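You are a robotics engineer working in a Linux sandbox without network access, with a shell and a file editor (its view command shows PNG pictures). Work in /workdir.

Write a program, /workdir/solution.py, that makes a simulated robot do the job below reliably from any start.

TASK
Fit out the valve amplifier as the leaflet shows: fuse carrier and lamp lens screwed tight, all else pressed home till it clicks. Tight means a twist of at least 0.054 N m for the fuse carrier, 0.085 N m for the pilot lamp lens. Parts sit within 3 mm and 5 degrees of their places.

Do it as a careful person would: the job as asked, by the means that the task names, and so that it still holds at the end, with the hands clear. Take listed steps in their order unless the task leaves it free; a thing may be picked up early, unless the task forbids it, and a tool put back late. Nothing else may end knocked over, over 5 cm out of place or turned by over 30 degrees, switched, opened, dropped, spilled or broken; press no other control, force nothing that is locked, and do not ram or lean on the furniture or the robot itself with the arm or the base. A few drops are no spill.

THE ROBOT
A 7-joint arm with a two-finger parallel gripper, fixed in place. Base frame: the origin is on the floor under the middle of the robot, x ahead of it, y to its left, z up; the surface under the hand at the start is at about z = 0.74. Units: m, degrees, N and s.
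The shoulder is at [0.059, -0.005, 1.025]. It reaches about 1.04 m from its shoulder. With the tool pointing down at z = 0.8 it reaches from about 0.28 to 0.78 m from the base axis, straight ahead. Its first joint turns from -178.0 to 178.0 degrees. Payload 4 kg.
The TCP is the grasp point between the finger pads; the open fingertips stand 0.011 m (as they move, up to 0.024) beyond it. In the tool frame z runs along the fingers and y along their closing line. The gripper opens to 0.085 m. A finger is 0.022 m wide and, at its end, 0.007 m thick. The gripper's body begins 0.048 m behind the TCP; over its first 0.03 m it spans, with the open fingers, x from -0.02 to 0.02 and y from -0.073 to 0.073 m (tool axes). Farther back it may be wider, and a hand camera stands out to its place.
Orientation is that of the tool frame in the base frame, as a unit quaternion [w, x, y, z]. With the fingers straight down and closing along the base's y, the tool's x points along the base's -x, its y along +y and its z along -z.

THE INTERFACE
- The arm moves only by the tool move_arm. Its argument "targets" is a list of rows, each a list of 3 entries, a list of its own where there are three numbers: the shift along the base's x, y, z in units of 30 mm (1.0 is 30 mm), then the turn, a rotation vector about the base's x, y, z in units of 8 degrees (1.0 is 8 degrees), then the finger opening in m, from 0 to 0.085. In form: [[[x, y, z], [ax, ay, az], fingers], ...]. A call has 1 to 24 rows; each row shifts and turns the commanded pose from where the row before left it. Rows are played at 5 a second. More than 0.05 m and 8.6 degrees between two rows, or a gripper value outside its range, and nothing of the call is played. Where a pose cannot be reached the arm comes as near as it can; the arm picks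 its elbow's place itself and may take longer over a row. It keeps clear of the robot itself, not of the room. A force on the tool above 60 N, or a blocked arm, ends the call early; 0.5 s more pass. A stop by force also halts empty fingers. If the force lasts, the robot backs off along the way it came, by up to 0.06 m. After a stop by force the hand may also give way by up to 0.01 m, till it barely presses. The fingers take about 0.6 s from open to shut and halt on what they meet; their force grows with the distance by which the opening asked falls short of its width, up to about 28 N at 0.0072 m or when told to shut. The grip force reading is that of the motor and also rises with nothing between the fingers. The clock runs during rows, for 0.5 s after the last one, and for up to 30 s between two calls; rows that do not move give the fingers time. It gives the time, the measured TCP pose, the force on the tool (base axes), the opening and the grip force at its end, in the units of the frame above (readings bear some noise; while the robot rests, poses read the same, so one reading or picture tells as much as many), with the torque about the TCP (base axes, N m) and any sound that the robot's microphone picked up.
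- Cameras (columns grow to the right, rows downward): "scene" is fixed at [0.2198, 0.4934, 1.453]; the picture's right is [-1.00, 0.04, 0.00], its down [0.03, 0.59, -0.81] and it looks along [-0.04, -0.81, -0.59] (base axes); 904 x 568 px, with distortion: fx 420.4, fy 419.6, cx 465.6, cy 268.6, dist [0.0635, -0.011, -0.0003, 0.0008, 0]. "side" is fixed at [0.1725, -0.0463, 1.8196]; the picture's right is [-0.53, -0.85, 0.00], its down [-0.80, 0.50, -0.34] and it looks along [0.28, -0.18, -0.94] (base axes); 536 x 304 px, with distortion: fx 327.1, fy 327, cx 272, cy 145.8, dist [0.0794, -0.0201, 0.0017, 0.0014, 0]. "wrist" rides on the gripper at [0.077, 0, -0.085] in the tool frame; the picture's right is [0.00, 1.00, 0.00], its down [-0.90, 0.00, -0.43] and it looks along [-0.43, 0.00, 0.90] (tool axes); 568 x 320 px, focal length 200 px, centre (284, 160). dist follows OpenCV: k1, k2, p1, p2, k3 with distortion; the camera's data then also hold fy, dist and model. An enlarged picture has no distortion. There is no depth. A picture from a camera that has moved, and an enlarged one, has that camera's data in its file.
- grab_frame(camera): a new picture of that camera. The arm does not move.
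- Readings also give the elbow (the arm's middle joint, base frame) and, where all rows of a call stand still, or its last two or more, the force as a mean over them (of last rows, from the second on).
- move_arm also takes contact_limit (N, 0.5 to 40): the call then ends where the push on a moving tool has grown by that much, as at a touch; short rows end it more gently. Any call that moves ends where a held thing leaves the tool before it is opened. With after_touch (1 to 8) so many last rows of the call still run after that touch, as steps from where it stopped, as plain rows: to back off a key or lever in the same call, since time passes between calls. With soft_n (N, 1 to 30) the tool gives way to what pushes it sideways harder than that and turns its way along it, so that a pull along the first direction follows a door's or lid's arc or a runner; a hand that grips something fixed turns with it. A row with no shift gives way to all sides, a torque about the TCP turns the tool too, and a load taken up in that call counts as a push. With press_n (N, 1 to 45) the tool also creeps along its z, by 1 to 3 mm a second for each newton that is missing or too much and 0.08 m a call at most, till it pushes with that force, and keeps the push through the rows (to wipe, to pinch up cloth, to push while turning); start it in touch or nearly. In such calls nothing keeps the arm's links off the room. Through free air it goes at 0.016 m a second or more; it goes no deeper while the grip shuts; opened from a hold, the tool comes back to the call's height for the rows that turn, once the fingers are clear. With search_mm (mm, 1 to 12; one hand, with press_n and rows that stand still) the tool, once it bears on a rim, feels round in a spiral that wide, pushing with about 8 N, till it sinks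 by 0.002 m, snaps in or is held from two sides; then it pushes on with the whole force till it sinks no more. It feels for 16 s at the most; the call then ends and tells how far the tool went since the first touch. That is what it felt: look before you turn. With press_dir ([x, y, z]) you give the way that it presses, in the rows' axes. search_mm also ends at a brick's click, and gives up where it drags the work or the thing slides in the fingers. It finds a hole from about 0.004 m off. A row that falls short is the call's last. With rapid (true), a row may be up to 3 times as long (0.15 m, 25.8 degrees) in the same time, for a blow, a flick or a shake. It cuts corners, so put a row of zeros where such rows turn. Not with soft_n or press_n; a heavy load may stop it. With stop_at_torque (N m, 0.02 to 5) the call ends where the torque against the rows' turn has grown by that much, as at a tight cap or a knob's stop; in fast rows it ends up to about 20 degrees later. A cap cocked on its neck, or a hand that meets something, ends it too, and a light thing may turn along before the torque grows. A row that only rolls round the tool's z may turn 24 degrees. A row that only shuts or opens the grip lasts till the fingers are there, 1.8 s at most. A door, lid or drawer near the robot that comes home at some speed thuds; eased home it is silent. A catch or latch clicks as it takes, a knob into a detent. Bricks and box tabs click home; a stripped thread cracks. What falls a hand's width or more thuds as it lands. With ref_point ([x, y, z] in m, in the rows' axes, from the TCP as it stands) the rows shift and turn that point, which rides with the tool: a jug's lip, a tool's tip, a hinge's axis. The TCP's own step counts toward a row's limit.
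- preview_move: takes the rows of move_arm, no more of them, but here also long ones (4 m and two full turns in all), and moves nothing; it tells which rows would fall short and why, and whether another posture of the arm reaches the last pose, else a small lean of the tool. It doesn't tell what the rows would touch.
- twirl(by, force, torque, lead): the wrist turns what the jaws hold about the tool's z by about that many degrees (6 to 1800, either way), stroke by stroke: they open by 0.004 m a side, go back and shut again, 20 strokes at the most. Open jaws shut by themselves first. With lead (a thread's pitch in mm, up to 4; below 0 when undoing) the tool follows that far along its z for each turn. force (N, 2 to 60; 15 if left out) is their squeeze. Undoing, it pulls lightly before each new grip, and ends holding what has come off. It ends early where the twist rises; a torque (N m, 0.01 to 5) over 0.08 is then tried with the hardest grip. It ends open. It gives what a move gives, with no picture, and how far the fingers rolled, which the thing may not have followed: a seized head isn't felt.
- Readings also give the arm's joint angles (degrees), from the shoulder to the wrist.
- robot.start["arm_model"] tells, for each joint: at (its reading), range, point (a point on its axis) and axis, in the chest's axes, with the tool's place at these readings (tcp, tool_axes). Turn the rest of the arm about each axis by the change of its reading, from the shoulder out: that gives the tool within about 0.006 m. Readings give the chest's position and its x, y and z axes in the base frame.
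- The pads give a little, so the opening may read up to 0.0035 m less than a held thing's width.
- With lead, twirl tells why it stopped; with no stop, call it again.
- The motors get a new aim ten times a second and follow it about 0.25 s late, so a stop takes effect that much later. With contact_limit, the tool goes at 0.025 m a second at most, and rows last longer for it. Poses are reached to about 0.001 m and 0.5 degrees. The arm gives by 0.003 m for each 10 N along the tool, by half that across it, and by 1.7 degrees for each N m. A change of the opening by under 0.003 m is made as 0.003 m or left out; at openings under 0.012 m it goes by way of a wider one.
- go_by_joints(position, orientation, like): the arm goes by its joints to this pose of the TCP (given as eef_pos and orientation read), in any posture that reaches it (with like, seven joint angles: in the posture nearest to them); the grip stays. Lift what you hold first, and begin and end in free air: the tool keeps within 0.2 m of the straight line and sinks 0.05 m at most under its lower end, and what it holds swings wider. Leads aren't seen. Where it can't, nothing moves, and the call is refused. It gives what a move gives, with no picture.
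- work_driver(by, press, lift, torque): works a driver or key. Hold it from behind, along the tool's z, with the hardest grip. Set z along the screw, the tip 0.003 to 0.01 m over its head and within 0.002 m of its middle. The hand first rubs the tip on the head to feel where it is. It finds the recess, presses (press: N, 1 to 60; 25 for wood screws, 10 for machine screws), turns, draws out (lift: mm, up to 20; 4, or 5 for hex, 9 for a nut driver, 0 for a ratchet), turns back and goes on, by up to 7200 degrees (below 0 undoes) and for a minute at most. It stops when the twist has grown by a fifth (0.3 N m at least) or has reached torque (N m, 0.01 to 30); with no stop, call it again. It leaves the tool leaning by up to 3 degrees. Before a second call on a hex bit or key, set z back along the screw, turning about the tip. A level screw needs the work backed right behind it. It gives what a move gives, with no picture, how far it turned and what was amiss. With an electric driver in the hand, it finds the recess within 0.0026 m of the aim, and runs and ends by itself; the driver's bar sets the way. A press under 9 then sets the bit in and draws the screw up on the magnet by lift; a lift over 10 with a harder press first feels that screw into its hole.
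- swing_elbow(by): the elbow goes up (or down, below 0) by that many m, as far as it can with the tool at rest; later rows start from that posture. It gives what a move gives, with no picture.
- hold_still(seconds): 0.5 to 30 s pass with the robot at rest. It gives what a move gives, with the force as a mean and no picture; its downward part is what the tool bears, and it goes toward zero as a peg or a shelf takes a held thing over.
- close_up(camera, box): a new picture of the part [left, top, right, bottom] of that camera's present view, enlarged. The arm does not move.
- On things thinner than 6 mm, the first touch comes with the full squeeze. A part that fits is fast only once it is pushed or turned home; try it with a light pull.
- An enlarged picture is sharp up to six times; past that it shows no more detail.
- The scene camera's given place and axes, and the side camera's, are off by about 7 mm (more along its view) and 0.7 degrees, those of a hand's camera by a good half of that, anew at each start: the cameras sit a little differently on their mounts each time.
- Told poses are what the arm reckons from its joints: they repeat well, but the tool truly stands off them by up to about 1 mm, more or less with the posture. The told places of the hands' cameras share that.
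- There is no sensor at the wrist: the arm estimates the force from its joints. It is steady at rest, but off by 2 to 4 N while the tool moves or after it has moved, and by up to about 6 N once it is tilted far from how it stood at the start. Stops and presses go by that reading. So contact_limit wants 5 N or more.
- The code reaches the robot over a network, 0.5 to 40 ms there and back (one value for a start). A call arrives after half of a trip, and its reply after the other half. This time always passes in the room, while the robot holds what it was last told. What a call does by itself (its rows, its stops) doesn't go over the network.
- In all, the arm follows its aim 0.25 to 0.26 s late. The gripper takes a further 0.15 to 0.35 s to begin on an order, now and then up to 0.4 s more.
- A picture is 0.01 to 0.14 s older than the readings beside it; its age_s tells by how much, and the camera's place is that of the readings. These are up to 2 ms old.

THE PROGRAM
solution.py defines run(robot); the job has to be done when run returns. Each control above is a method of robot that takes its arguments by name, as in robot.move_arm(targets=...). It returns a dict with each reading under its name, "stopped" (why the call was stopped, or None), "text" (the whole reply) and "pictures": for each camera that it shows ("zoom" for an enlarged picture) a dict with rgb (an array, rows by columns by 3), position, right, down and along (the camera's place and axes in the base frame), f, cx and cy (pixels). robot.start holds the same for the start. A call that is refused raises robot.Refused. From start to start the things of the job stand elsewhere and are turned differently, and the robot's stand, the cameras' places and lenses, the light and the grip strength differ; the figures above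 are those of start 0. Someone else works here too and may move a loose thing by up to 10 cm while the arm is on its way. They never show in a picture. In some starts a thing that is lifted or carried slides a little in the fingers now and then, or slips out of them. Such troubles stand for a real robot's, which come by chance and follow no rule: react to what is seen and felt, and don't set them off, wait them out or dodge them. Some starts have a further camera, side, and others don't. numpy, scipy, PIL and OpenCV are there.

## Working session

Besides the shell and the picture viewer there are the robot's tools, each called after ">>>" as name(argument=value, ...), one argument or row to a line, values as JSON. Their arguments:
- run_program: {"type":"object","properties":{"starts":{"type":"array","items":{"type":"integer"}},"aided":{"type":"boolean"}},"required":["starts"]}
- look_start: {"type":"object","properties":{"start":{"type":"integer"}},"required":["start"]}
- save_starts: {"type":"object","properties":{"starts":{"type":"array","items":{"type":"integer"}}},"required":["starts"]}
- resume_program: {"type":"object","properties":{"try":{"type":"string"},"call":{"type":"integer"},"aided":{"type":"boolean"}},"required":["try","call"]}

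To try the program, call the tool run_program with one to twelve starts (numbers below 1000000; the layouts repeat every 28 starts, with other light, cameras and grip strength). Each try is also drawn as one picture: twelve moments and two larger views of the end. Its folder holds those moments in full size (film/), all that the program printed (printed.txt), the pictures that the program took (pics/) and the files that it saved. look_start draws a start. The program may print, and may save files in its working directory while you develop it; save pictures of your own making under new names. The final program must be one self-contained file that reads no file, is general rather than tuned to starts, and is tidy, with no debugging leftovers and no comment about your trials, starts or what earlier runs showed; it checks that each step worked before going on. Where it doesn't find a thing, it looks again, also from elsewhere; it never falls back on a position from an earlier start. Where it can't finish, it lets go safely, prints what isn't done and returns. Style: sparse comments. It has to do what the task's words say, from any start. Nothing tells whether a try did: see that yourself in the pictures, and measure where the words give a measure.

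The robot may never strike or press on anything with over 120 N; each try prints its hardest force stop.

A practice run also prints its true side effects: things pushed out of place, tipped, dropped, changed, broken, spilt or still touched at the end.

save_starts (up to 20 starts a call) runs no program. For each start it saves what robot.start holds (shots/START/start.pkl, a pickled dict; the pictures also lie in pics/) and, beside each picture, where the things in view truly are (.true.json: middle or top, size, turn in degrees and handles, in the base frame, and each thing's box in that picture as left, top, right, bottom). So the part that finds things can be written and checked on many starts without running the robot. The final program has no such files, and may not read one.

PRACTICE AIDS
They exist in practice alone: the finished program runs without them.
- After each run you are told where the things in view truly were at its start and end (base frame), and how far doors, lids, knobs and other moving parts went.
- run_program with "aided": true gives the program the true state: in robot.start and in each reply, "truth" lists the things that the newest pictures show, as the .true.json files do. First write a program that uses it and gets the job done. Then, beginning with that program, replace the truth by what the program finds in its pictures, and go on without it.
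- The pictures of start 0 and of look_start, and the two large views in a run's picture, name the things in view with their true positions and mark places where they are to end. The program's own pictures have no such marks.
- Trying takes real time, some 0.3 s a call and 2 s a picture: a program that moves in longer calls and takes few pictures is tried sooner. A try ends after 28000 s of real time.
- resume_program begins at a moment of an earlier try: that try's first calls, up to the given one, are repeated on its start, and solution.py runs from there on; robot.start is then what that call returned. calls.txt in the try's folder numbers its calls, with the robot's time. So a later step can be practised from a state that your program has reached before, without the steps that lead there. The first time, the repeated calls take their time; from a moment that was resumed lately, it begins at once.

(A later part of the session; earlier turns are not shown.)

```bash
cd /workdir && cat src/g_fit.py src/j_scout.py
```

```text
# ---------------------------------------------------------------- fitting a part's shape to pictures


@functools.lru_cache(maxsize=None)
def samples(kind, count=260):
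    """Points spread over a part and over a halo round it, with normals, in the part's frame."""
    edges = np.r_[0, np.cumsum(kind.sides)]
    fine = np.linspace(0, edges[-1], 2000, endpoint=False)
    area = np.cumsum(np.interp(fine, edges, kind.radii))
    s = np.interp((np.arange(count) + 0.5) / count * area[-1], area, fine)
    side = np.searchsorted(edges, s) - 1
    finishes = np.array(kind.finishes)[side]
    radius = np.interp(s, edges, kind.radii) * np.where(finishes == "glass", 0.5, 1)
    around = heading(np.arange(count) * 137.508)
    points = radius[:, None] * around + np.interp(s, edges, kind.heights)[:, None] * UP
    normals = kind.normals[side, :1] * around + kind.normals[side, 1:] * UP

    corners = np.c_[kind.radii, kind.heights]
    slopes = np.radians(np.r_[np.linspace(-85, -15, 30), np.zeros(60), np.linspace(15, 85, 30)])
    outward = np.c_[np.cos(slopes), np.sin(slopes)]
    base = corners[(outward @ corners.T).argmax(1)]
    base[30:90, 1] = np.linspace(0, kind.length, 60)
    base[30:90, 0] = np.max([kind.radius_at(base[30:90, 1] + d * MM) for d in (-2, 0, 2)], 0)
    base += 2.5 * MM * outward
    halo = base[:, :1] * around[:120] + base[:, 1:] * UP
    halo_normals = outward[:, :1] * around[:120] + outward[:, 1:] * UP
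    return (np.c_[np.vstack([points, halo]), np.ones(count + 120)].T.astype(np.float32),
            np.vstack([normals, halo_normals]).T.astype(np.float32),
            np.array([FINISHES[name] for name in finishes], np.float32), finishes == kind.mark)


def region_score(kind, middle, axis, views):
    """How well the colours in the views agree with the part at each of these poses, from -1 to 1."""
    points, normals, finish, marked = samples(kind)
    n = len(finish)
    frame, foot = frame_along(axis), middle - axis * kind.length / 2
    rising = frame[:, 2].astype(np.float32) @ normals[:, :n]
    total, weight, mark, mark_weight = np.zeros((4, len(middle)))
    for view in views:
        some = np.flatnonzero(view.inside(view.project(middle), -5))
        if not len(some):
            continue
        lens = np.array([[view.focal[0], 0, view.centre[0]], [0, view.focal[1], view.centre[1]], [0, 0, 1]])
        pose = np.concatenate([frame[some], (foot[some] - view.at)[..., None]], -1)
        u, v, z = np.moveaxis((lens @ view.axes.T @ pose).astype(np.float32) @ points, 1, 0)
        u, v = u / z, v / z
        seen = cv2.remap(view.room, u, v, cv2.INTER_NEAREST) > z
        maps = cv2.remap(view.maps, u, v, cv2.INTER_LINEAR)
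        sight = unit(view.at - middle[some]).astype(np.float32)
        facing = (sight[:, None] @ frame[some].astype(np.float32))[:, 0] @ normals
        area = np.maximum(facing[:, :n], 0)
        mirrors_ground = 2 * area * rising[some] < sight[:, 2:] - 0.25
        area *= 1 - finish[:, 5] * mirrors_ground
        rim = np.maximum(1 - np.abs(facing[:, n:]) / 0.35, 0) * seen[:, n:]
        area *= seen[:, :n] / (area.sum(1, keepdims=True) + 1e-6)
        value = area * (finish[:, 0] + np.einsum("hnc,nc->hn", maps[:, :n], finish[:, 1:5]))
        share = area.sum(1)
        total[some] += value.sum(1) - 0.8 * share * (rim * maps[:, n:, 0]).sum(1) / (rim.sum(1) + 0.5)
        weight[some] += np.sqrt(share)
        mark[some] += value @ marked
        mark_weight[some] += area @ marked
    return 0.7 * total / np.maximum(weight + 0.3, 2.0) + 0.3 * mark / (mark_weight + 0.4 * marked.mean())


def holes_for(kind):
    """Where the foot of such a part is when it stands in something, and how much higher it may be."""
    return ([(part.foot, 0) for part in HOLDERS if part.kind is kind]
            + [(seat.home.foot, seat.rim - seat.home.foot[2]) for seat in SEATS if seat.home.kind is kind])


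def rest_gaps(kind, middle, axis, world, spacing=0.007):
    """How far the part at each pose hovers over the bench, on its lower and its higher side, and sinks in."""
    heights = np.r_[kind.heights[1:-1], np.arange(spacing, kind.length - MM, spacing)]
    radii = np.r_[kind.radii[1:-1], kind.radius_at(heights[len(kind.radii) - 2:])]
    down = unit(axis * axis[:, 2:] - UP + 1e-4 * EX)
    rings = np.stack([down, -down, np.cross(axis, down), np.cross(down, axis)], 1)
    spokes = (heights - kind.length / 2)[:, None, None] * axis[:, None, None] + radii[:, None, None] * rings[:, None]
    gaps = world.distance(middle[:, None, None] + spokes, reach=0.012, loose=False).reshape(len(middle), -1)
    ahead = (spokes * unit(axis * [1, 1, 0] + 1e-4 * EX)[:, None, None]).sum(-1).reshape(gaps.shape)
    sides = np.array([np.where(sign * ahead > -0.1 * kind.length, gaps, 0.012).min(1) for sign in (-1, 1)])
    low_end = middle - axis * np.sign(axis[:, 2:]) * kind.length / 2
    for hole, play in holes_for(kind):
        upright = (np.abs(axis[:, 2]) if play and kind is SMALL else axis[:, 2]) > 0.95
        held = upright & (np.linalg.norm(low_end[:, :2] - hole[:2], axis=1) < 0.005)
        rise = low_end[held, 2] - hole[2]
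        sides[:, held] = rise - rise.clip(0, play)
    return np.maximum(sides.min(0), 0), np.maximum(sides.max(0), 0), np.maximum(-sides.min(0), 0)


def climb(score, middle, axis, shift, tilt, rounds, tries=24):
    """Improves several poses at once by trying others near them."""
    chance = np.random.default_rng(0)
    rows = np.arange(len(middle))
    for k in range(rounds):
        scale = 0.2 ** (k / (rounds - 1)) * chance.choice([0, 0.5, 1, 1], (len(middle), tries, 2))
        scale[:, 0] = 0
        middles = middle[:, None] + shift * scale[..., :1] * chance.normal(size=(len(middle), tries, 3))
        axes = unit(axis[:, None] + np.radians(tilt) * scale[..., 1:] * chance.normal(size=middles.shape))
        scores = score(middles.reshape(-1, 3), axes.reshape(-1, 3)).reshape(-1, tries)
        best = scores.argmax(1)
        middle, axis, scores = middles[rows, best], axes[rows, best], scores[rows, best]
    return middle, axis, scores


def resting_score(kind, views, world):
    def score(middle, axis):
        hover, teeter, sink = (np.clip(gap / MM - 0.5, 0, None) for gap in rest_gaps(kind, middle, axis, world))
        misfit = 0.02 * np.minimum(hover, 8) + 0.012 * np.minimum(teeter, 5) + 0.04 * sink
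        return region_score(kind, middle, axis, views) - misfit
    return score


def visible_edges(part, view, spacing):
    """Points and tangents of the part's contour and rims as the view sees them."""
    kind, frame = part.kind, part.frame
    eye = (view.at - part.foot) @ frame
    points, tangents = [], []
    for i, (radial, axial) in enumerate(kind.normals):
        if radial > 0.3 and kind.finishes[i] != "pins":
            count = max(1, round(kind.sides[i] / spacing))
            t = (np.arange(count) + 0.5) / count
            r, h = (x[i] + t * (x[i + 1] - x[i]) for x in (kind.radii, kind.heights))
            cosine = (r - axial * (eye[2] - h) / radial) / max(np.hypot(*eye[:2]), 1e-6)
            r, h, cosine = (x[np.abs(cosine) < 1] for x in (r, h, cosine))
            for sign in (-1, 1):
                out = heading(bearing(eye) + sign * np.degrees(np.arccos(cosine)))
                points.append(r[:, None] * out + h[:, None] * UP)
                tangents.append(radial * UP - axial * out)
    rims = [(h * MM, r * MM, None) for h, r in kind.rings]
    rims += [(kind.heights[i], kind.radii[i], i) for i in range(1, len(kind.sides)) if kind.grips]
    for h, r, i in rims:
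        count = round(2 * np.pi * r / spacing)
        out = heading(np.arange(count) * 360 / count)
        ring = r * out + h * UP
        sight = unit(eye - ring)
        if i is None:
            shown = np.arange(count) % 2 == 0
        else:
            before, after = ((sight * (radial * out + axial * UP)).sum(1) for radial, axial in kind.normals[i - 1:i + 1])
            sharp = kind.normals[i - 1] @ kind.normals[i] < 0.75 or kind.finishes[i - 1] != kind.finishes[i]
            shown = (np.maximum(before, after) > 0) & (sharp | (np.minimum(before, after) < 0))
            shown &= not kind.finishes[i - 1] == kind.finishes[i] == "pins"
        points.append(ring[shown])
        tangents.append(np.cross(UP, out)[shown])
    points, tangents = (np.vstack([np.zeros((0, 3)), *x]) for x in (points, tangents))
    path = points[:, None] + unit(eye - points)[:, None] * np.arange(0.002, kind.length, 0.002)[:, None]
    side = np.clip(np.searchsorted(kind.heights, path[..., 2]) - 1, 0, len(kind.sides) - 1)
    solid = np.array([{"glass": 0.5, "pins": 0.4}.get(name, 1.0) for name in kind.finishes])[side]
    within = np.hypot(path[..., 0], path[..., 1]) < solid * kind.radius_at(path[..., 2]) - 0.4 * MM
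    free = ~(within & (path[..., 2] > 0) & (path[..., 2] < kind.length - MM)).any(1)
    return part.foot + points[free] @ frame.T, tangents[free] @ frame.T


def edge_profiles(part, view, moves, offsets, others):
    """For each edge point, the edge strength across it, and how far each move shifts it that way."""
    points, tangents = map(np.vstack, zip(*[visible_edges(piece, view, 0.0016) for piece in part.pieces()]))
    pixels = view.project(points)
    depth = (points - view.at) @ view.axes[:, 2]
    shown = view.inside(pixels, 4)
    column, row = np.round(pixels[shown]).astype(int).T
    shown[shown] = (view.depth[row, column] > depth[shown] - 0.004) & ~view.hidden[row, column]
    path = points[:, None] + unit(view.at - points)[:, None] * np.arange(0.004, 0.1, 0.005)[:, None]
    shown &= distance_to(others, path).min(1) > -MM
    if shown.sum() < 5:
        return np.zeros((0, len(offsets))), np.zeros((0, len(moves)))
    points, tangents, pixels = points[shown], tangents[shown], pixels[shown]
    scale = (view.focal[0] / depth[shown])[:, None]
    along = unit(view.project(points + 1e-4 * tangents) - pixels)
    across = along[:, ::-1] * [1, -1]
    strip = 0
    for step in np.linspace(-0.6, 0.6, 5) * MM:
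        grid = (pixels + step * scale * along)[:, None] + offsets[:, None] * (scale * across)[:, None]
        strip = strip + cv2.remap(view.soft, *cv2.split(grid.astype(np.float32)), cv2.INTER_CUBIC,
                                  borderMode=cv2.BORDER_REPLICATE) / 5
    slope = np.gradient(strip, axis=1) / ((offsets[1] - offsets[0]) * scale[..., None])
    strength = np.linalg.norm(slope, axis=-1) + np.linalg.norm(slope - slope.mean(-1, keepdims=True), axis=-1)
    strength /= ndimage.maximum_filter1d(strength, 15, axis=1) + 0.25
    shifts = [view.project(points + 1e-3 * (shift + np.cross(spin, points - part.middle))) - pixels
              for shift, spin in moves]
    return strength, np.stack([(d * across).sum(1) for d in shifts], 1) / scale * 1e3


def snap_to_edges(part, views, shifts=np.eye(3), spins=None, reach=2.0, others=()):
    """The part moved, along these shifts and about these axes, till its edges lie on those seen."""
    chance = np.random.default_rng(0)
    offsets = np.arange(-60, 61) * 0.1 * MM
    lever = max(part.kind.length * 0.4, part.kind.radius)
    others = [other for other in others if other is not part and np.linalg.norm(other.middle - part.middle) < 0.16]
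    for spread in (reach / 2, 0.25):
        axes = part.frame.T[:3 if part.kind is HANDLE else 2] if spins is None else spins
        moves = [(shift * MM, np.zeros(3)) for shift in shifts] + [(np.zeros(3), a * MM / lever) for a in axes]
        strength, effect = map(np.vstack, zip(*[edge_profiles(part, v, moves, offsets, others) for v in views]))
        if len(strength) < 12:
            return replace(part, score=0.0)
        best, rows = np.zeros(len(moves)), np.arange(len(strength))
        for size in np.geomspace(spread, 0.04, 12):
            smooth = ndimage.gaussian_filter1d(strength, max(size * 3, 0.5), axis=1)
            trials = best + size * chance.normal(size=(400, len(moves)))
            place = np.clip((trials @ effect.T - offsets[0]) / (offsets[1] - offsets[0]) + 0.5, 0, len(offsets) - 1)
            scores = smooth[rows, place.astype(int)].mean(1)
            best = trials[np.argsort(-scores)[:12]].mean(0)
        part = part.moved(*np.tensordot(best, np.array(moves), 1))
    return replace(part, score=scores.max() - strength.mean())


def colours_at(view, points):
    """The log colours that the view shows at a grid of points; None where the bench hides them."""
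    u, v = cv2.split(view.project(points).astype(np.float32))
    shown = cv2.remap(view.room, u, v, cv2.INTER_NEAREST) > (points - view.at) @ view.axes[:, 2]
    return cv2.remap(view.colour, u, v, cv2.INTER_LINEAR) if shown.mean() > 0.7 else None


def closed_on_top(shield, views):
    """How plainly the closed end, a ring that mirrors the mat round a hole, is at the top and not at the foot."""
    total = 0
    rings = np.array([4, 7, 9, 10.5])[:, None, None] * MM * heading(np.arange(0, 360, 10)) @ shield.frame.T
    for sign, end in ((1, shield.at(shield.kind.length)), (-1, shield.foot)):
        view = max(views, key=lambda view: sign * unit(view.at - end) @ shield.axis)
        colours = colours_at(view, end + rings)
        if sign * unit(view.at - end) @ shield.axis > 0.2 and colours is not None:
            step, face = np.median(colours[1] - colours[0], 0), np.vstack(colours[1:])
            green = max(np.median(face[:, 1] - face[:, 0]) - 0.03, 0)
            closed = step.mean() + 3.5 * step.std() + 4 * green - 0.5 * face.mean(1).std() - 0.2
            total += sign * 0.7 * np.clip(closed, -0.3, 0.4)
    return total


def pins_at_foot(valve, views):
    """How plainly the fine stripes of the pins are at the foot and not at the top."""
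    total, heights = 0, np.arange(1, 5.6, 0.5) * MM
    for sign, end in ((1, valve.at(heights)), (-1, valve.at(valve.kind.length - heights))):
        stripes = []
        for view in views:
            across = np.arange(-5.5, 5.6, 0.25)[:, None] * MM * unit(np.cross(valve.axis, view.at - valve.middle))
            colours = colours_at(view, end[:, None] + across)
            if colours is not None:
                light = colours.mean((0, 2))
                stripes.append(np.median(np.abs(light[4:] + light[:-4] - 2 * light[2:-2])))
        if stripes:
            total += sign * 2 * np.clip(np.mean(stripes) - 0.09, -0.05, 0.1)
    return total


END_TESTS = {SHIELD: closed_on_top, SMALL: pins_at_foot}
# ---------------------------------------------------------------- keeping track of the parts


class Scout:
    """Finds the loose parts and measures how they lie."""

    def __init__(self, eyes):
        self.eyes, self.arm, self.world = eyes, eyes.arm, eyes.mover.world
        self.cast, self.doubted, self.swing = None, None, 0

    def change_sides(self):
        """Later looks are from other sides than the last ones."""
        self.swing = {0: 25, 25: -25, -25: 0}[self.swing]

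    def survey(self, seats):
        """Looks the whole bench over for the parts of these seats."""
        world = self.world
        placed = [part for part in world.loose if any(stands_in(part, seat) for seat in seats)]
        wanted = [seat.home.kind for seat in seats if not any(stands_in(part, seat) for part in placed)]
        world.unseen = UNSEEN
        views = []
        for x, y, sides in SURVEY:
            for azimuth, tilt in sides:
                toward = slant(azimuth + self.swing, tilt)
                with contextlib.suppress(Unreachable):
                    views.append(self.eyes.go_and_see(np.array([x, y, 0.76]), toward, 0.33, 0.33))
        if len(views) < 8:
            raise Trouble("the bench cannot be looked over")
        self.cast = colour_cast(views[::4], world)
        views = [sort_pixels(view, world, self.cast) for view in views]
        found, world.heaps = find_parts(views, world, wanted, world.fitted + placed)
        world.loose, world.unseen = placed + found, []

    def look(self, part, toward=None):
        span = max(0.07, 1.25 * np.hypot(part.kind.length, 2 * part.kind.radius))
        if toward is None:
            view = self.eyes.wrist(part.middle, span)
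        else:
            view = self.eyes.go_and_see(part.middle, toward, 0.2, span, part)
        return sort_pixels(view, self.world, self.cast)

    def others(self, part):
        return [other for other in self.world.loose + self.world.fitted if other is not part]

    def guesses(self, part, views, rounds=2):
        """The poses near this one, one each way round, that agree best with the colours seen."""
        if part.kind is HANDLE:
            return [climb_handle(part, views)]
        score = resting_score(part.kind, views, self.world)
        for _ in range(rounds):
            middles = part.middle + np.tile([0, 4, -4], 2)[:, None] * MM * part.axis
            poses = climb(score, middles, np.repeat([part.axis, -part.axis], 3, 0), 0.003, 8, 8)
            parts = [Part.about(part.kind, *pose) for pose in zip(*poses)]
            parts = [max(same, key=lambda option: option.score) for same in (parts[:3], parts[3:])]
            part = max(parts, key=lambda option: option.score)
        return parts

    def refine(self, part, views, others):
        """Sets a part on the edges seen, and square on the bench if it nearly stands."""
        chance = np.random.default_rng(0)
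        best = snap_to_edges(part, views, others=others)
        for shift, spin in chance.normal(size=(16, 2, 3)):
            trial = snap_to_edges(best.moved(1.2 * MM * shift, 0.07 * spin), views, reach=3, others=others)
            best = max(best, trial, key=lambda option: option.score)
        plumb = UP * np.sign(best.axis[2])
        if angle_between(best.axis, plumb) > np.degrees(0.0032 / best.kind.length):
            return best
        best = best.moved(np.zeros(3), np.cross(best.axis, plumb))
        return snap_to_edges(best, views, spins=[UP] * (best.kind is HANDLE), reach=1, others=others)

    def measure(self, part, views):
        """The part as the views show it, whichever end is up; None if it is not there."""
        guesses = self.guesses(part, views)
        best, test = max(guess.score for guess in guesses), END_TESTS.get(part.kind)
        options = []
        for guess in guesses:
            if best > 0.5 * LEAST_SCORE and (test or guess.score > best - 0.2):
                sharp = self.refine(guess, views, self.others(part))
                options.append((guess.score + 2 * sharp.score + (test(sharp, views) if test else 0), sharp))
        return max(options, key=lambda option: option[0], default=(0, None))[1]

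    def examine(self, part):
        """Measures a loose part from close by."""
        side = self.swing + (bearing(part.axis) if abs(part.axis[2]) < 0.9 else 0)
        sides = (side, 45), (side + (90 if abs(side) > 90 else -90), 40), (side + 180, 45)
        seen = self.measure(part, [self.look(part, slant(*side)) for side in sides])
        if seen is None or seen.score < 0.09:
            raise Lost(f"a {part.kind.name} is not where it was")
        self.world.loose[self.world.loose.index(part)] = seen
        return seen

    def confirm(self, part):
        """Makes sure, from where the hand is, that the part still lies as it was measured."""
        if self.doubted is not None and np.linalg.norm(self.doubted.middle - part.middle) < 0.002:
            return
        view = self.look(part)
        colours = max(guess.score for guess in self.guesses(part, [view], rounds=1))
        edges = snap_to_edges(part, [view], (EX, EY), [], reach=1.5, others=self.others(part)).score
        if colours < -0.2 or edges < max(0.45 * part.score, 0.08):
            self.doubted = part
            raise Trouble(f"a {part.kind.name} seems to have been moved")
```

```bash
cd /workdir && cat src/k_hands.py src/l_main.py
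```

```text
# ---------------------------------------------------------------- handling a part

TOUCH, PROBE, MOST_PUSH = 6, 10, 36  # N
STIFFNESS = 1.5 / MM


def squared(load):
    """A part in the tool frame, as the shutting fingers centre it."""
    across = load.frame[:, 1] if load.kind is HANDLE else load.axis
    endwise = abs(across[1]) > 0.7
    load = load.moved(np.zeros(3), np.cross(across, unit(across * (EY if endwise else 1 - EY))))
    if load.kind is HANDLE:
        return load.moved(-load.at(BAR_HEIGHT)[1] * EY)
    y = EX if endwise else EY
    return replace(load, frame=np.c_[np.cross(y, load.axis), y, load.axis]).moved(-load.middle[1] * EY)


class Hands:
    """Takes parts up, puts them down, presses and screws them."""

    def __init__(self, scout, planner):
        self.scout, self.planner = scout, planner
        self.arm, self.world, self.mover = planner.arm, planner.world, planner.mover
        self.idle_force = np.zeros(3)
        self.source = None

    @property
    def held(self):
        return self.arm.load.carried(self.arm.p, self.arm.r)

    @property
    def grasp(self):
        load = self.arm.load
        return Grasp(-load.foot @ load.frame, load.frame.T, round(self.arm.width, 4))

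    def grip(self, part, pick):
        arm, name = self.arm, part.kind.name
        arm.fingers(pick.opening)
        self.planner.failed.append(pick)
        if not self.mover.travel(pick.start, pick.r, rest=2):
            raise Trouble(f"no way to the {name}")
        self.scout.confirm(part)
        arm.line(pick.p, pick.r, step=0.008, contact_limit=8, rest=0)
        if np.linalg.norm(arm.p - pick.p) > 0.003:
            arm.line(pick.start)
            raise Trouble(f"something is in the way of the {name}")
        arm.fingers(0)
        if abs(arm.width - pick.grasp.width) > 0.0035:
            arm.fingers(pick.opening)
            arm.line(pick.start)
            raise Lost(f"the fingers missed the {name}")
        self.planner.failed.pop()
        self.world.loose.remove(part)
        self.source, arm.load = pick, squared(pick.settled.seen_from(arm.p, arm.r))

    def take(self, part, pick):
        self.grip(part, pick)
        self.arm.line(self.arm.aim[0] + way_up(pick.settled), step=0.008)

    def hover(self, grasp, target, lift, without=None):
        """Brings the hand to over the target; gives the tool's pose at the target."""
        arm = self.arm
        for _, p, r in self.planner.places(grasp, target, lift, without)[:8]:
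            leaves = not grasp.width or self.planner.way_out(p, r, grasp.width + 2 * SIDE_GAP, target, 0) is not None
            if leaves and self.mover.travel(p + lift, r, rest=2):
                self.idle_force, arm.snapped = arm.force, False
                return p, r
        raise Trouble(f"no way to the seat of the {target.kind.name}")

    def ease(self):
        """Takes the push off."""
        self.arm.line(self.arm.p + 0.5 * MM * UP, self.arm.r)

    def let_go(self):
        """Opens and draws back; gives the part as it was left."""
        arm, part = self.arm, self.held
        self.ease()
        arm.load = None
        for spare, least in ((0.014, LEAST_GAP), (0.009, LEAST_GAP), (2 * SIDE_GAP, LEAST_GAP), (2 * SIDE_GAP, -MM)):
            opening = min(arm.width + spare, FULL_OPEN)
            away = self.planner.way_out(arm.p, arm.r, opening, part, least)
            if away is not None:
                break
        self.world.loose.append(part)
        arm.fingers(opening)
        arm.play([STILL] * 2)
        arm.line(arm.p - 0.04 * arm.r[:, 2] if away is None else away, step=0.012)
        return part

    def lower(self, p, r):
        """Lets the load down at this pose of the tool, if there is a way to it."""
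        if not self.mover.travel(p + 0.018 * UP, r):
            return None
        self.arm.line(p - 0.008 * UP, r, step=0.004, contact_limit=TOUCH)
        return self.let_fall()

    def let_fall(self):
        """Lets go of a part that touches the ground; a slanting one then comes to lie."""
        part = self.let_go()
        slope = np.arcsin(part.axis[2].clip(-1, 1))
        if 0.15 < abs(slope) < 1.1:
            skin = part.skin()
            pivot = skin[skin[:, 2].argmin()]
            r = turn(np.cross(UP, part.axis), np.degrees(slope))
            part = part.carried(pivot - r @ pivot, r)
            part = self.world.loose[-1] = part.moved((max(pivot[2], TABLE) - part.skin()[:, 2].min()) * UP)
        return part

    def put_down(self):
        """Lays the load in the open; failing that, where it came from or right below the hand."""
        arm = self.arm
        for p, r in [*self.planner.lay_downs(self.grasp)[:12], (self.source.p, self.source.r)]:
            part = self.lower(p, r)
            if part:
                return part
        arm.line(arm.p + (TABLE - 0.005 - self.held.skin()[:, 2].min()) * UP, step=0.004, contact_limit=TOUCH)
        return self.let_fall()

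    def push(self, p, most):
        """Pushes down step by step till it clicks, the force is that much or the tool is well past the point.

        The arm yields sideways as it pushes; each step takes that back, so that it stays over the point.
        """
        arm = self.arm
        for _ in range(45):
            force = arm.force - self.idle_force
            if arm.snapped or arm.p[2] < p[2] - 0.003 or force[2] > most:
                break
            drift = (arm.p - p - force / STIFFNESS) * [1, 1, 0] * (force[2] > 2)
            arm.play([(-0.5 * drift.clip(-0.003, 0.003) - 2 * MM * UP, np.zeros(3)), STILL])

    def feel_round(self):
        """Feels round on a rim for the hole; tells whether the load seems to have found it."""
        arm, before = self.arm, self.arm.p[2]
        self.ease()
        ended = arm.play([STILL] * 4, press_n=PROBE, press_dir=(-UP).tolist(), search_mm=6)
        if not ended:  # only a stop brings the commanded pose back to the measured one
            arm.play([(-0.005 * UP, np.zeros(3))] * 6, contact_limit=TOUCH)
        return "bears again" in (ended or "") or arm.p[2] < before - 1.2 * MM

    def insert(self, seat):
        """Sets the load into its seat and, unless it is to be screwed, presses it home."""
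        arm = self.arm
        p, r = self.hover(self.grasp, seat.home, way_down(seat))
        mouth = p[2] + 0.6 * (seat.rim - seat.home.foot[2]) + 1.3 * MM
        arm.line(p - MM * UP, r, step=0.005, contact_limit=TOUCH, rest=0)
        touched = arm.p[2]
        self.push(p, PROBE)
        entered = arm.p[2] < max(touched - MM, mouth)
        for searched in (False, True):
            if entered and not seat.torque:
                self.push(p, MOST_PUSH)
            if arm.snapped or arm.p[2] < (mouth if seat.torque else p[2] + 0.003):
                return
            if not searched:
                entered = self.feel_round()
                if seat.home.kind.length < 0.05:
                    p = np.r_[arm.p[:2], p[2]]
        self.ease()
        arm.line(np.r_[arm.p[:2], max(p[2], arm.p[2] - 0.005)] + way_down(seat), step=0.008)
        raise Trouble("it does not find its way in")

    def press_on(self, part, seat):
        """Presses a part that stands in its seat home with the shut fingertips."""
        arm, kind = self.arm, seat.home.kind
        arm.line(arm.p + 0.02 * UP)
        arm.fingers(0)
        top = BAR_HEIGHT + BAR.radius if kind is HANDLE else kind.length
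        tip = Grasp(top * UP - tip_reach(0) * hand_axes(0, 4)[:, 2], hand_axes(0, 4), 0)
        p, r = self.hover(tip, seat.home, (part.foot[2] - seat.home.foot[2] + 0.02) * UP, part)
        arm.line(p, r, step=0.005, contact_limit=TOUCH, rest=0)
        self.push(p, MOST_PUSH)
        home = arm.snapped or abs(arm.p[2] - p[2]) < 1.2 * MM
        self.ease()
        arm.line(p + 0.03 * UP, r)
        if not home:
            raise Trouble("it does not click home")

    def regrip(self, part):
        """Takes a part that stands in its seat from straight above."""
        upright = [grasp for grasp in grasps_of(part.kind) if grasp.tilt < 6]
        pick = self.planner.pick(part, upright, lambda grasps: np.zeros(len(grasps)))
        if pick is None:
            raise Trouble("no room to turn it")
        self.grip(part, pick)
        self.idle_force = self.arm.force

    def screw(self, seat):
        """Turns the load home till the wrist feels the torque."""
        arm, rolled = self.arm, 0
        self.push(arm.p - 2 * MM * UP, 4)
        for _ in range(3):
            reply = arm.call("twirl", by=900, force=25, torque=seat.torque, lead=1.0)
            arm.opening = arm.width
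            rolled += abs(reply["fingers rolled"])
            if "rose to the torque" in reply["text"]:
                break
        else:
            raise Trouble("it does not get tight")
        if rolled < 500 and self.held.foot[2] > seat.home.foot[2] + 1.5 * MM:
            arm.call("twirl", by=-rolled - 120, force=25, lead=-1.0)
            arm.fingers(0)
            raise Trouble("it sticks on its thread")


# ---------------------------------------------------------------- the job

ATTEMPTS = 9
FITS_OVER = {LENS: BULB, SHIELD: SMALL}


class Fitter:
    def __init__(self, robot):
        self.arm, self.world = Arm(robot), World()
        self.mover = Mover(self.arm, self.world)
        self.eyes = Eyes(self.mover)
        self.scout, self.planner = Scout(self.eyes), Planner(self.mover)
        self.hands = Hands(self.scout, self.planner)
        self.open_seats = list(SEATS)
        self.stale = True

    def parts_for(self, seat):
        """The loose parts that suit the seat; for what is missing it looks again from elsewhere."""
        for surveys in itertools.count():
            parts = [part for part in self.world.loose if part.kind is seat.home.kind]
            if parts and not self.stale or surveys == 3:
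                return parts
            if surveys:
                self.scout.change_sides()
            self.scout.survey(self.open_seats)
            self.stale = not surveys and len(self.world.loose) < len(self.open_seats)

    def move_out(self, part):
        """Lays a part in the open, if the hand can get at it."""
        pick = self.planner.pick_to_move(part)
        if pick is None:
            return None
        self.hands.take(part, pick)
        return self.hands.put_down()

    def clear_way(self, part):
        """Moves a neighbour that keeps the hand from the part."""
        loose = self.world.loose
        near = [other for other in sorted(loose, key=lambda other: distance_to([other], part.middle))
                if other is not part][:5]
        for group in [[other] for other in near] + [near[:count] for count in range(2, len(near) + 1)]:
            self.world.loose = [other for other in loose if other not in group]
            helps = self.planner.pick_to_move(part)
            self.world.loose = loose
            for other in group[::-1] if helps else ():
                if self.planner.pick_to_move(other):
                    return self.move_out(self.scout.examine(other))
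        raise Trouble(f"the {part.kind.name} is out of the hand's reach")

    def fetch(self, part, seat):
        """Gets a measured part into the hand, held so that it can go on its seat."""
        for _ in range(5):
            pick = self.planner.pick_for(part, seat)
            if pick:
                return self.hands.take(part, pick)
            moved = self.move_out(part)
            if moved is None:
                self.clear_way(part)
            part = self.scout.examine(moved or part)
        raise Trouble(f"no grasp suits the {part.kind.name}")

    def choose(self, parts, seat):
        def cost(part):
            if stands_in(part, seat):
                return -1
            pick = self.planner.pick_for(part, seat)
            return pick.cost if pick else 100 - part.score
        return min(parts, key=cost) if len(parts) > 1 else parts[0]

    def fit(self, seat, parts, afresh):
        """Puts one of the parts on the seat; unless afresh, one that already stands in it is only made fast."""
        arm, hands = self.arm, self.hands
        part, clicked = self.scout.examine(self.choose(parts, seat)), False
        if afresh or not stands_in(part, seat):
            self.fetch(part, seat)
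            hands.insert(seat)
            clicked = arm.snapped
            if not seat.torque or hands.grasp.tilt > 6:
                part = hands.let_go()
                if not clicked:
                    part = self.scout.examine(part)
                    if not stands_in(part, seat):
                        raise Trouble("it does not stand in its seat")
        if seat.torque:
            if arm.load is None:
                hands.regrip(part)
            hands.screw(seat)
            part = hands.let_go()
        elif not clicked:
            hands.press_on(part, seat)
        self.world.loose.remove(part)
        self.world.fitted.append(seat.home)
        self.open_seats.remove(seat)

    def free_hand(self):
        if self.arm.load is not None:
            self.arm.play([STILL] * 2)
            seated = any(stands_in(self.hands.held, seat) for seat in self.open_seats)
            self.hands.let_go() if seated else self.hands.put_down()

    def attend(self, seat):
        if any(other.home.kind is FITS_OVER.get(seat.home.kind) and other.label == seat.label
               for other in self.open_seats):
            return
        self.planner.failed, self.scout.swing = [], 0
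        for attempt in range(ATTEMPTS):
            try:
                self.free_hand()
                parts = self.parts_for(seat)
                if parts:
                    self.fit(seat, parts, afresh=attempt % 3 == 2)
                return
            except Trouble as trouble:
                print(f"{seat.home.kind.name}, {seat.label}: {trouble}")
                self.scout.change_sides()
                self.stale |= isinstance(trouble, Lost) or attempt % 3 == 2

    def work(self):
        locate_bench(self.arm, self.eyes)
        for seat in SEATS:
            self.attend(seat)
        self.free_hand()
        self.mover.travel(np.array([0, -0.2, 1.0]), hand_axes(90))


def run(robot):
    fitter = Fitter(robot)
    try:
        fitter.work()
    except Trouble as trouble:
        print(trouble)
    for seat in fitter.open_seats:
        print(f"not done: {seat.home.kind.name}, {seat.label}")
```

```bash
cd /workdir && cat src/i_grasp.py; cat dev/main.py dev/hooks.py
```

```text
# ---------------------------------------------------------------- choosing a grasp

PAD_HALF, PAD_LENGTH = 0.011, 0.035
SIDE_GAP = 3 * MM


@dataclass(eq=False)
class Grasp:
    """A pose of the tool in a part's frame."""
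    p: np.ndarray
    r: np.ndarray
    width: float
    cost: float = 0.0

    @property
    def tilt(self):
        return angle_between(self.r[:, 2], -UP)


def gap_to(part, p, r, opening):
    balls = hand_balls(round(opening, 4))
    return (distance_to([part], p[..., None, :] + balls[:, :3] @ r.T) - balls[:, 3]).min(-1)


def pinches(kind, low, high, tilts, backs):
    """Grasps of a turned part, between two heights, with the fingers coming from its x side."""
    heights = np.arange(low, high, 0.5) * MM
    width = round(2 * kind.radius_at(heights).max(), 4)
    tip = tip_reach(width)
    for tilt, side, back, depth in itertools.product(tilts, (1, -1), backs, (-3.4, 0, 3.5, 8)):
        along = -slant(0, tilt)
        r = np.c_[np.cross(side * EY, along), side * EY, along]
        p = (high - back) * MM * UP + (depth * MM - tip) * along
        x, _, z = ((heights[:, None] * UP - p) @ r).T
        bite = np.min([PAD_HALF - np.abs(x), tip - z, z - tip + PAD_LENGTH], 0) / MM
        contact = 0.5 * (bite > 0).sum()
        if contact >= 7 and bite.max() >= 3 and back <= high - low + 8 and (tilt > 10 or not depth):
            yield Grasp(p, r, width, max(22 - contact, 0) / 12 + max(6 - bite.max(), 0) / 3)


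@functools.lru_cache(maxsize=None)
def grasps_of(kind):
    """All sound grasps of a kind of part, the best first."""
    part = Part(kind, np.zeros(3), np.eye(3))
    if kind is HANDLE:
        bar = part.pieces()[0]
        rolls = [Part(BAR, bar.foot, np.c_[up, np.cross(EY, up), EY]) for up in slant(0, np.arange(-90, 91, 15))]
        grasps = [Grasp(roll.foot + roll.frame @ g.p, roll.frame @ g.r, g.width, g.cost)
                  for roll in rolls for g in pinches(BAR, 0, 70, (90, 70, 50), (35,))]
    else:
        grasps = [grasp for low, high in kind.grips for grasp in
                  pinches(kind, low, high, (0, 4, 15, 30, 45, 60, 75, 90, 110, 130, 145), (2, 5, 8, 11, 15, 21, 29))]
    grasps = [grasp for grasp in grasps if gap_to(part, grasp.p, grasp.r, grasp.width + 1.5 * MM) > 0]
    for grasp in grasps:
        grasp.cost += grasp.tilt / 30
    return sorted(grasps, key=lambda grasp: grasp.cost)


@functools.lru_cache(maxsize=None)
def end_grasps_of(kind):
    """Grasps of a short part from end to end, good only to move it."""
    if kind.length > 0.062:
        return []
    return [Grasp(kind.length / 2 * UP + aside * MM * EY + (tip_reach(kind.length) - 0.005) * EX,
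                  np.c_[-side * EY, side * UP, -EX], round(kind.length, 4), 3 + abs(aside) / 7)
            for aside in (0, 3.5, -3.5, 7, -7) for side in (1, -1)]


def tool_poses(grasps, part):
    """For each grasp, the tool's poses all round the part."""
    if part.kind is HANDLE:
        frames = part.frame @ turn(UP, np.array([0, 180]))
    else:
        x = unit(np.cross(np.cross(part.axis, UP if abs(part.axis[2]) < 0.98 else EX), part.axis))
        frames = np.c_[x, np.cross(part.axis, x), part.axis] @ turn(UP, np.arange(0, 360, 15))
    p, r = np.array([grasp.p for grasp in grasps]), np.array([grasp.r for grasp in grasps])
    return part.foot + np.einsum("sij,gj->gsi", frames, p), frames @ r[:, None]


def way_up(part):
    """The first move of a part that is taken up: out of its hole, if it stands in one."""
    holes = [hole for hole, _ in holes_for(part.kind)] if part.axis[2] > 0.9 else []
    if any(np.linalg.norm(part.foot[:2] - hole[:2]) < 0.006 for hole in holes):
        tops = [seat.clear for seat in SEATS
                if seat.home.kind is part.kind and np.linalg.norm(part.foot[:2] - seat.home.foot[:2]) < 0.006]
        return part.axis * (max(tops, default=part.foot[2] + part.kind.peg) + 0.006 - part.foot[2])
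    return 0.008 * UP


def way_down(seat):
    return (seat.clear + 0.010 - seat.home.foot[2]) * UP


@dataclass
class Pick:
    grasp: Grasp
    p: np.ndarray
    r: np.ndarray
    start: np.ndarray
    opening: float
    settled: Part  # the part as it lies once the fingers have shut
    cost: float


class Planner:
    """Weighs grasps by the room that the hand and the arm have where a part lies and where it is to go."""

    def __init__(self, mover):
        self.mover, self.arm, self.world = mover, mover.arm, mover.world
        self.failed = []

    def strain(self, grasps, part, lift, without=None, spare=2 * SIDE_GAP, least=LEAST_GAP):
        """The tool's poses round the part and their cost, infinite where the hand cannot be."""
        p, r = tool_poses(grasps, part)
        shape = p.shape[:2]
        p, r = p.reshape(-1, 3), r.reshape(-1, 3, 3)
        widths = np.repeat([grasp.width for grasp in grasps], shape[1])
        cost = np.full(len(p), np.inf)
        for width in set(widths):
            some = np.flatnonzero((widths == width) & (r[:, 2, 2] < 0.1))
            if not len(some):
                continue
            q, room = self.arm.kin.inverse(p[some], r[some])
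            room = np.minimum(room, self.arm.kin.room_beside(p[some] + lift, r[some], q))
            balls = np.unique(np.vstack([hand_balls(round(min(width + extra, FULL_OPEN), 4))
                                         for extra in np.linspace(0, spare, 2 + int(spare / 0.02))]), axis=0)
            balls[:, 3] += 0.03 * np.maximum(-balls[:, 2], 0)
            gap = np.where(room > 3 * (least - LEAST_GAP) / MM, 0.01, -1)
            for group in (balls[:, 3] > 0.016, balls[:, 3] < 0.002, (balls[:, 3] >= 0.002) & (balls[:, 3] <= 0.016)):
                free = gap > least
                gap[free] = np.minimum(gap[free], self.world.clearance(
                    p[some[free]], r[some[free]], balls[group], reach=balls[group, 3].max() + 0.01, without=without))
            awkward = np.maximum(8 - room, 0) / 8 + np.maximum(20 - np.abs(q[:, 5]), 0) / 10 + np.abs(q[:, 6]) / 900
            cost[some] = np.where(gap > least, awkward + np.maximum(5 - gap / MM, 0) / 3, np.inf)
        return p.reshape(*shape, 3), r.reshape(*shape, 3, 3), cost.reshape(shape)

    def way_out(self, p, r, opening, part, least=LEAST_GAP):
        """The point, clear of the part, from which the open hand slides straight to this pose."""
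        rising, q = unit(UP - r[:, 1] * r[2, 1]), self.arm.kin.inverse(p, r)[0]
        for way in (-r[:, 2], unit(rising - r[:, 2]), rising):
            line = p + np.arange(0, 0.1, 0.005)[:, None] * way
            gaps = gap_to(part, line, r, opening)
            line = line[:5 + np.argmax(np.r_[gaps[4:-1] > 0.012, True])]
            rs, balls = np.broadcast_to(r, (len(line), 3, 3)), body_balls(opening)
            if (gaps.min() > 0 and self.world.clearance(line, rs, balls, without=part).min() > least
                    and self.arm.kin.room_beside(line, rs, q).min() > -4
                    and self.mover.stations(line[-1], r, q, balls)):
                return line[-1]
        return None

    def pick(self, part, grasps, weigh, settled=None, spare=2 * SIDE_GAP):
        """The best pick of the part; weigh gives what the grasps cost afterwards."""
        settled, options = settled or part, []
        for i in range(0, len(grasps), 30):
            chunk = grasps[i:i + 30]
            if len(options) >= 20 and chunk[0].cost > options[4][0]:
                break
            after = weigh(chunk)
            chunk, after = [grasp for grasp, a in zip(chunk, after) if a < np.inf], after[after < np.inf]
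            if chunk:
                p, r, cost = self.strain(chunk, settled, way_up(settled), part, spare)
                for other in self.failed:
                    cost += 3 * ((np.linalg.norm(p - other.p, axis=-1) < 0.015)
                                 & (np.linalg.norm(r - other.r, axis=(-1, -2)) < 0.6))
                options += [(cost[g, s] + after[g] + chunk[g].cost, chunk[g], p[g, s], r[g, s])
                            for g, s in np.argwhere(cost < np.inf)]
                options.sort(key=lambda option: option[0])
        for cost, grasp, p, r in options[:40]:
            loaded = body_balls(grasp.width, settled.seen_from(p, r))
            if not self.mover.stations(p + way_up(settled), r, self.arm.kin.inverse(p, r)[0], loaded, part):
                continue
            for extra in (0.010, 0.005, 0):
                opening = min(grasp.width + spare + extra, FULL_OPEN)
                if not extra or self.world.clearance(p, r, body_balls(opening), without=part) > extra / 3:
                    start = self.way_out(p, r, opening, part)
                    if start is not None:
                        return Pick(grasp, p, r, start, opening, settled, cost)
        return None

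    def pick_for(self, part, seat):
        """A pick that also serves to put the part on its seat."""
        return self.pick(part, [grasp for grasp in grasps_of(part.kind) if grasp.tilt < 91],
                         lambda grasps: self.strain(grasps, seat.home, way_down(seat), part)[2].min(1))

    def pick_to_move(self, part):
        """Any pick, if need be one that turns or shifts a lying part as the fingers shut."""
        def weigh(grasps):
            return np.array([abs(grasp.tilt - 75) / 60 - grasp.tilt / 30 + 3 for grasp in grasps])

        aside = unit(np.cross(part.axis, UP) + 1e-9)
        sides, ends = grasps_of(part.kind), end_grasps_of(part.kind)
        ways = [(sides, 0, 0, 6), (sides, 3, 0, 6), (sides, 0, 20, 22), (ends, 0, 0, 6), (sides, 7, 0, 14),
                (sides, 0, 42, 45)]  # shift, turn and spare opening
        for grasps, shift, spin, spare in ways:
            for sign in (1, -1) if shift or spin else (0,):
                settled = part.moved(sign * shift * MM * aside, np.radians(sign * spin) * UP)
                found = self.pick(part, grasps, weigh, settled, spare * MM)
                if found:
                    return found
        return None

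    def places(self, grasp, target, lift, without=None):
        """Poses of the tool that hold the part at the target, the best first."""
        p, r, cost = (x[0] for x in self.strain([grasp], target, lift, without, least=0))
        cost = cost + np.abs(self.arm.kin.inverse(p, r)[0] - self.arm.q).max(-1) / 300 + 12 * np.abs(r[:, 2, 1])
        return [(cost[i], p[i], r[i]) for i in np.argsort(cost) if cost[i] < np.inf]

    def open_spots(self):
        """A few places on the table, well away from the other parts and in easy reach."""
        spots = np.array([[x, y, TABLE] for x in np.arange(-0.30, 0.41, 0.05) for y in (-0.23, -0.26, -0.29)])
        crowding = np.maximum(0.1 - distance_to(self.world.loose, spots), 0) / 0.01
        stretch = np.abs(np.linalg.norm((spots - self.arm.kin.shoulder)[:, :2], axis=1) - 0.5) / 0.08
        return spread_out(spots, np.tile(UP, (len(spots), 1)), -crowding - stretch - (spots[:, 1] < -0.28), 0.12, 3)[0]

    def lay_downs(self, grasp):
        """Tool poses that put the load down in the open, first those from which it goes straight to its seat."""
        kind = self.arm.load.kind
        seat = next(seat for seat in SEATS if seat.home.kind is kind and seat.home not in self.world.fitted)
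        onward = [g for g in grasps_of(kind) if g.tilt < 91]
        onward = [g for g, cost in zip(onward, self.strain(onward, seat.home, way_down(seat))[2].min(1)) if cost < 2]
        spots, options = self.open_spots(), []
        for tilts in ((90,) if kind.peg else (0, 90), (72,), (55,)):
            for spot, tilt, yaw in itertools.product(spots, tilts, range(0, 360, 30)):
                if yaw and not tilt:
                    continue
                frame = turn(UP, yaw) @ turn(EY, tilt)
                target = Part(kind, spot - frame[:, 2] * kind.length / 2, frame)
                target = target.moved((TABLE - target.skin()[:, 2].min()) * UP)
                rolling_off = abs(target.axis[0]) * (1 if tilt == 90 else 20)
                for cost, p, r in self.places(grasp, target.moved(MM * UP), 0.02 * UP)[:1]:
                    fitting = [g for g in onward if (g.tilt > 25) == (tilt > 0)][:40]
                    then = min(self.strain(fitting, target, 0.01 * UP)[2].min(1) + [g.cost for g in fitting]
                               if fitting else [20])
                    options.append((cost + rolling_off + min(then, 20), p, r))
            if options:
                break
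        return [(p, r) for _, p, r in sorted(options, key=lambda option: option[0])]


exec(open('/workdir/dev/exp.py').read())
import json,os,traceback,builtins
from PIL import Image
CFG=json.load(open('/workdir/dev/cfg.json'))
LOG=open('log.txt','w'); T0=time.time()
KN={k.name:k for k in ALL}
def log(*a): builtins.print(*a,file=LOG,flush=True)
SAID={}
def print(*a):
    log('PRINT',*a); SAID[a[0]]=SAID.get(a[0],0)+1
    if SAID[a[0]]>=CFG.get('same',3) and not a[0].startswith('('): raise Abort('same')
class Spy:
    def __init__(s,robot): s.robot=robot; s.start=robot.start; s.n=0; s.w={}; s.truth=[]; s.F=None; s.Refused=robot.Refused; s.t=0
    def __getattr__(s,k):
        f=getattr(s.robot,k)
        def g(**a):
            t0=time.time(); r=f(**a); s.w[k]=s.w.get(k,0)+time.time()-t0; s.n+=1; s.t=r.get('time',s.t)
            if r.get('pictures'): s.truth=r.get('truth',[])
            skip=('time','eef_pos','orientation','force','ft_torque','width','grasp_force','joint angles','elbow','joints allow','chest','mean force')
            extra=[l for l in r['text'].split('\n') if not l.startswith(skip)]
            if s.F and 'eef_pos' in r and k not in('close_up','grab_frame'):
                A=s.F.arm; p=(np.array(r['eef_pos'])-A.origin)@A.axes*1000
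                log(f"    c{s.n} t{s.t:.0f} {k} {len(a.get('targets',[])) or ''} {({x:y for x,y in a.items() if x not in('targets','press_dir','like','position','orientation')}) or ''} p {p.round(1)} F {(np.array(r.get('mean force',r['force']))@A.axes).round(1)} w {r['width']*1000:.1f} J {np.round(r['joint angles']).astype(int).tolist()}",extra or '')
            elif any('heard' in l for l in extra): log('    c',s.n,k,extra)
            return r
        return g
def true_of(part):
    A=SPY.F.arm; T=[t for t in things(A,SPY.truth,TN[part.kind])]
    return min(T,key=lambda t:np.linalg.norm(t['c']-part.middle),default=None)
def vs(part,r=None):
    t=true_of(part)
    if t is None: return 'no truth'
    e=(part.middle-t['c'])*1000
    return f"err {(e if r is None else e@r).round(1)} tilt {angle_between(part.axis,UP):.1f}/{t['tilt']}"
NP=[0]
def pic(name,views,parts):
    NP[0]+=1
    if CFG.get('pics',1): Image.fromarray(np.hstack([overlay(v,parts) for v in views])).save(f'{NP[0]:03d}_{name}.jpg',quality=90)
    return NP[0]
def dump(name,views,**k):
    if CFG.get('dump',1): pickle.dump(dict(k,cast=SPY.F.scout.cast,views=[dict({a:b for a,b in v.picture.items()},at=v.at,axes=v.axes,hand=v.hand,tag='') for v in views]),open(f'{NP[0]:03d}_{name}.pkl','wb'))
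def ser(p): return (p.kind.name,p.foot,p.frame,p.score)
def des(t): return Part(KN[t[0]],*t[1:])
def gd(k): return f"tilt {k.grasp.tilt:3.0f} cam{'+' if k.grasp.r[2,0]>0 else '-'} w {k.grasp.width*1000:.0f} open {k.opening*1000:.0f} h {(k.grasp.p+tip_reach(k.grasp.width)*k.grasp.r[:,2])[2]*1000:.0f} lean {angle_between(k.r[:,2],-UP):3.0f} cost {k.cost:.1f}"
def hook(cls,name):
    def deco(g):
        f=getattr(cls,name); setattr(cls,name,lambda s,*a,**k:g(f,s,*a,**k))
    return deco
exec(open('/workdir/dev/hooks.py').read())
_locate=locate_bench
def locate_bench(arm,eyes):
    F=SPY.F; n=None
    if CFG.get('resume'):
        S=pickle.load(open(CFG['resume'],'rb')); eyes.mount=S['mount']; arm.reading=SPY.robot.start; arm.aim=arm.p,arm.r; arm.set_bench(*S['bench']); arm.opening=S['opening']
        W=F.world; W.loose=[des(t) for t in S['loose']]; W.heaps=S['heaps']; W.unseen=[]; F.scout.cast=S['cast']; F.stale=S['stale']; SPY.n=S['n']
        W.fitted=[s.home for i,s in enumerate(SEATS) if i not in S['open']]; F.open_seats=[SEATS[i] for i in S['open']]
        CFG['seats']=[i for i in CFG.get('seats') or range(19) if i>=S['seat']]
        return
    if CFG.get('cached'):
        n=which(SPY)
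        if n is not None and os.path.exists(f'/workdir/data/{n}/found.pkl'):
            o,yaw,eyes.mount=pickle.load(open(f'/workdir/dev/cal{n}.pkl','rb')); arm.set_bench(o,yaw)
            W=F.world; W.loose=[des(t) for t in pickle.load(open(f'/workdir/data/{n}/found.pkl','rb'))]; W.heaps=pickle.load(open(f'/workdir/data/{n}/heap.pkl','rb')); W.unseen=[]
            F.scout.cast=colour_cast(loadviews(f'/workdir/data/{n}/shots.pkl')[:20:4],W); F.stale=False
            arm.by_joints(np.array([0,-0.2,1.0]),hand_axes(90,0)); return
    _locate(arm,eyes); log('bench',arm.origin,arm.yaw,eyes.mount,'shoulder',arm.kin.shoulder)
@hook(Fitter,'__init__')
def _(f,s,robot): f(s,robot); SPY.F=s
@hook(Fitter,'attend')
def _(f,s,seat):
    i=SEATS.index(seat)
    if CFG.get('seats') and i not in CFG['seats']: return
    W=s.world; pickle.dump(dict(first=SPY.start,mount=s.eyes.mount,bench=(s.arm.origin,s.arm.yaw),opening=s.arm.opening,loose=[ser(p) for p in W.loose],heaps=W.heaps,cast=s.scout.cast,stale=s.stale,n=SPY.n,seat=i,open=[SEATS.index(x) for x in s.open_seats]),open(f'state{i}.pkl','wb'))
    log(f'== seat {i} {seat.home.kind.name} {seat.label} call {SPY.n} sim {SPY.t:.0f} real {time.time()-T0:.0f}')
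    return f(s,seat)
_run=run
def run(robot):
    global SPY
    SPY=Spy(robot)
    if CFG.get('resume'): SPY.start=pickle.load(open(CFG['resume'],'rb'))['first']
    try:
        if CFG.get('seats'):
            F=Fitter(SPY); F.work()
        else: _run(SPY)
    except Exception:
        log(traceback.format_exc()); builtins.print(traceback.format_exc()[-120:])
    builtins.print(len(SPY.F.open_seats),'open;',str(SAID)[:500])
    log(f'END sim {SPY.t:.0f} real {time.time()-T0:.0f} calls {SPY.n} cpu {time.process_time():.0f} wait {({k:round(v) for k,v in SPY.w.items()})}')
@hook(Scout,'survey')
def _(f,s,wanted):
    log('  survey'); seen=[]; g=s.eyes.go_and_see
    def spy(*a,**k): v=g(*a,**k); seen.append(v); return v
    s.eyes.go_and_see=spy
    try: f(s,wanted)
    finally: del s.eyes.go_and_see
    NP[0]+=1; dump('survey',seen,fitted=[ser(p) for p in s.world.fitted],wanted=[k.home.kind.name for k in wanted])
    log(f'  survey #{NP[0]} found {len(s.world.loose)}/{len(wanted)}'); [log('      ',desc(p)) for p in s.world.loose]
@hook(Scout,'examine')
def _(f,s,part):
    try: b=f(s,part)
    except Trouble:
        k=pic('lost',s.views,[part]); dump('examine',s.views,part=ser(part),others=[ser(p) for p in s.others(part)]); log(f'  examine #{k} LOST',desc(part),vs(part)); raise
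    k=pic('examine',s.views,[b]); t=true_of(b); dump('examine',s.views,part=ser(part),others=[ser(p) for p in s.others(b)],truth=t)
    log(f'  examine #{k}',desc(b),vs(b),'moved',((b.middle-part.middle)*1000).round(1),round(angle_between(b.axis,part.axis))); return b
@hook(Scout,'look')
def _(f,s,*a,**k): s.last=f(s,*a,**k); return s.last
@hook(Scout,'confirm')
def _(f,s,part):
    s.last=None
    try: return f(s,part)
    finally:
      if s.last is not None:
        g=max(s.guesses(part,[s.last],1),key=lambda g:g.score); e=snap_to_edges(part,[s.last],(EX,EY),[],others=s.others(part))
        k=pic('confirm',[s.last],[part]); dump('confirm',[s.last],part=ser(part),others=[ser(p) for p in s.others(part)],truth=true_of(part))
        log(f'  confirm #{k} region {g.score:.2f} off {((g.middle-part.middle)*1000).round(1)} edge {e.score:.2f} off {((e.middle-part.middle)*1000).round(1)}',vs(part))
@hook(Scout,'measure')
def _(f,s,part,views): s.views=views; return f(s,part,views)
@hook(Hands,'take')
def _(f,s,part,pick): log('  take',gd(pick),'at',(pick.p*1000).round(1)); return f(s,part,pick)
@hook(Hands,'hover')
def _(f,s,*a):
    p,r=f(s,*a); log('  hover',(p*1000).round(1),'lean',round(angle_between(r[:,2],-UP)),'az',round(bearing(r[:,0])))
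    if s.arm.load is not None:
        w=s.held; v=s.scout.look(w); k=pic('held',[v],[w]); dump('held',[v],part=ser(w),truth=true_of(w)); log(f'  held #{k} | before',vs(w),'|')
    return p,r
@hook(Hands,'put_down')
def _(f,s,*a): log('  put_down'); b=f(s,*a); log('  put at',desc(b)); return b
@hook(Fitter,'fit')
def _(f,s,seat,*a,**k):
    f(s,seat,*a,**k)
    v=s.scout.look(seat.home); k=pic('done',[v],[seat.home]); dump('done',[v],part=ser(seat.home),truth=true_of(seat.home)); log(f'  done #{k}',vs(seat.home))

@hook(Hands,'press_on')
def _(f,s,*a): print('(press_on)'); return f(s,*a)
@hook(Fitter,'clear_way')
def _(f,s,*a): log('  clear_way'); return f(s,*a)
class Abort(Exception): pass
@hook(Fitter,'free_hand')
def _(f,s,*a):
    if time.time()-T0>CFG.get('limit',3000): raise Abort('time')
    return f(s,*a)
```

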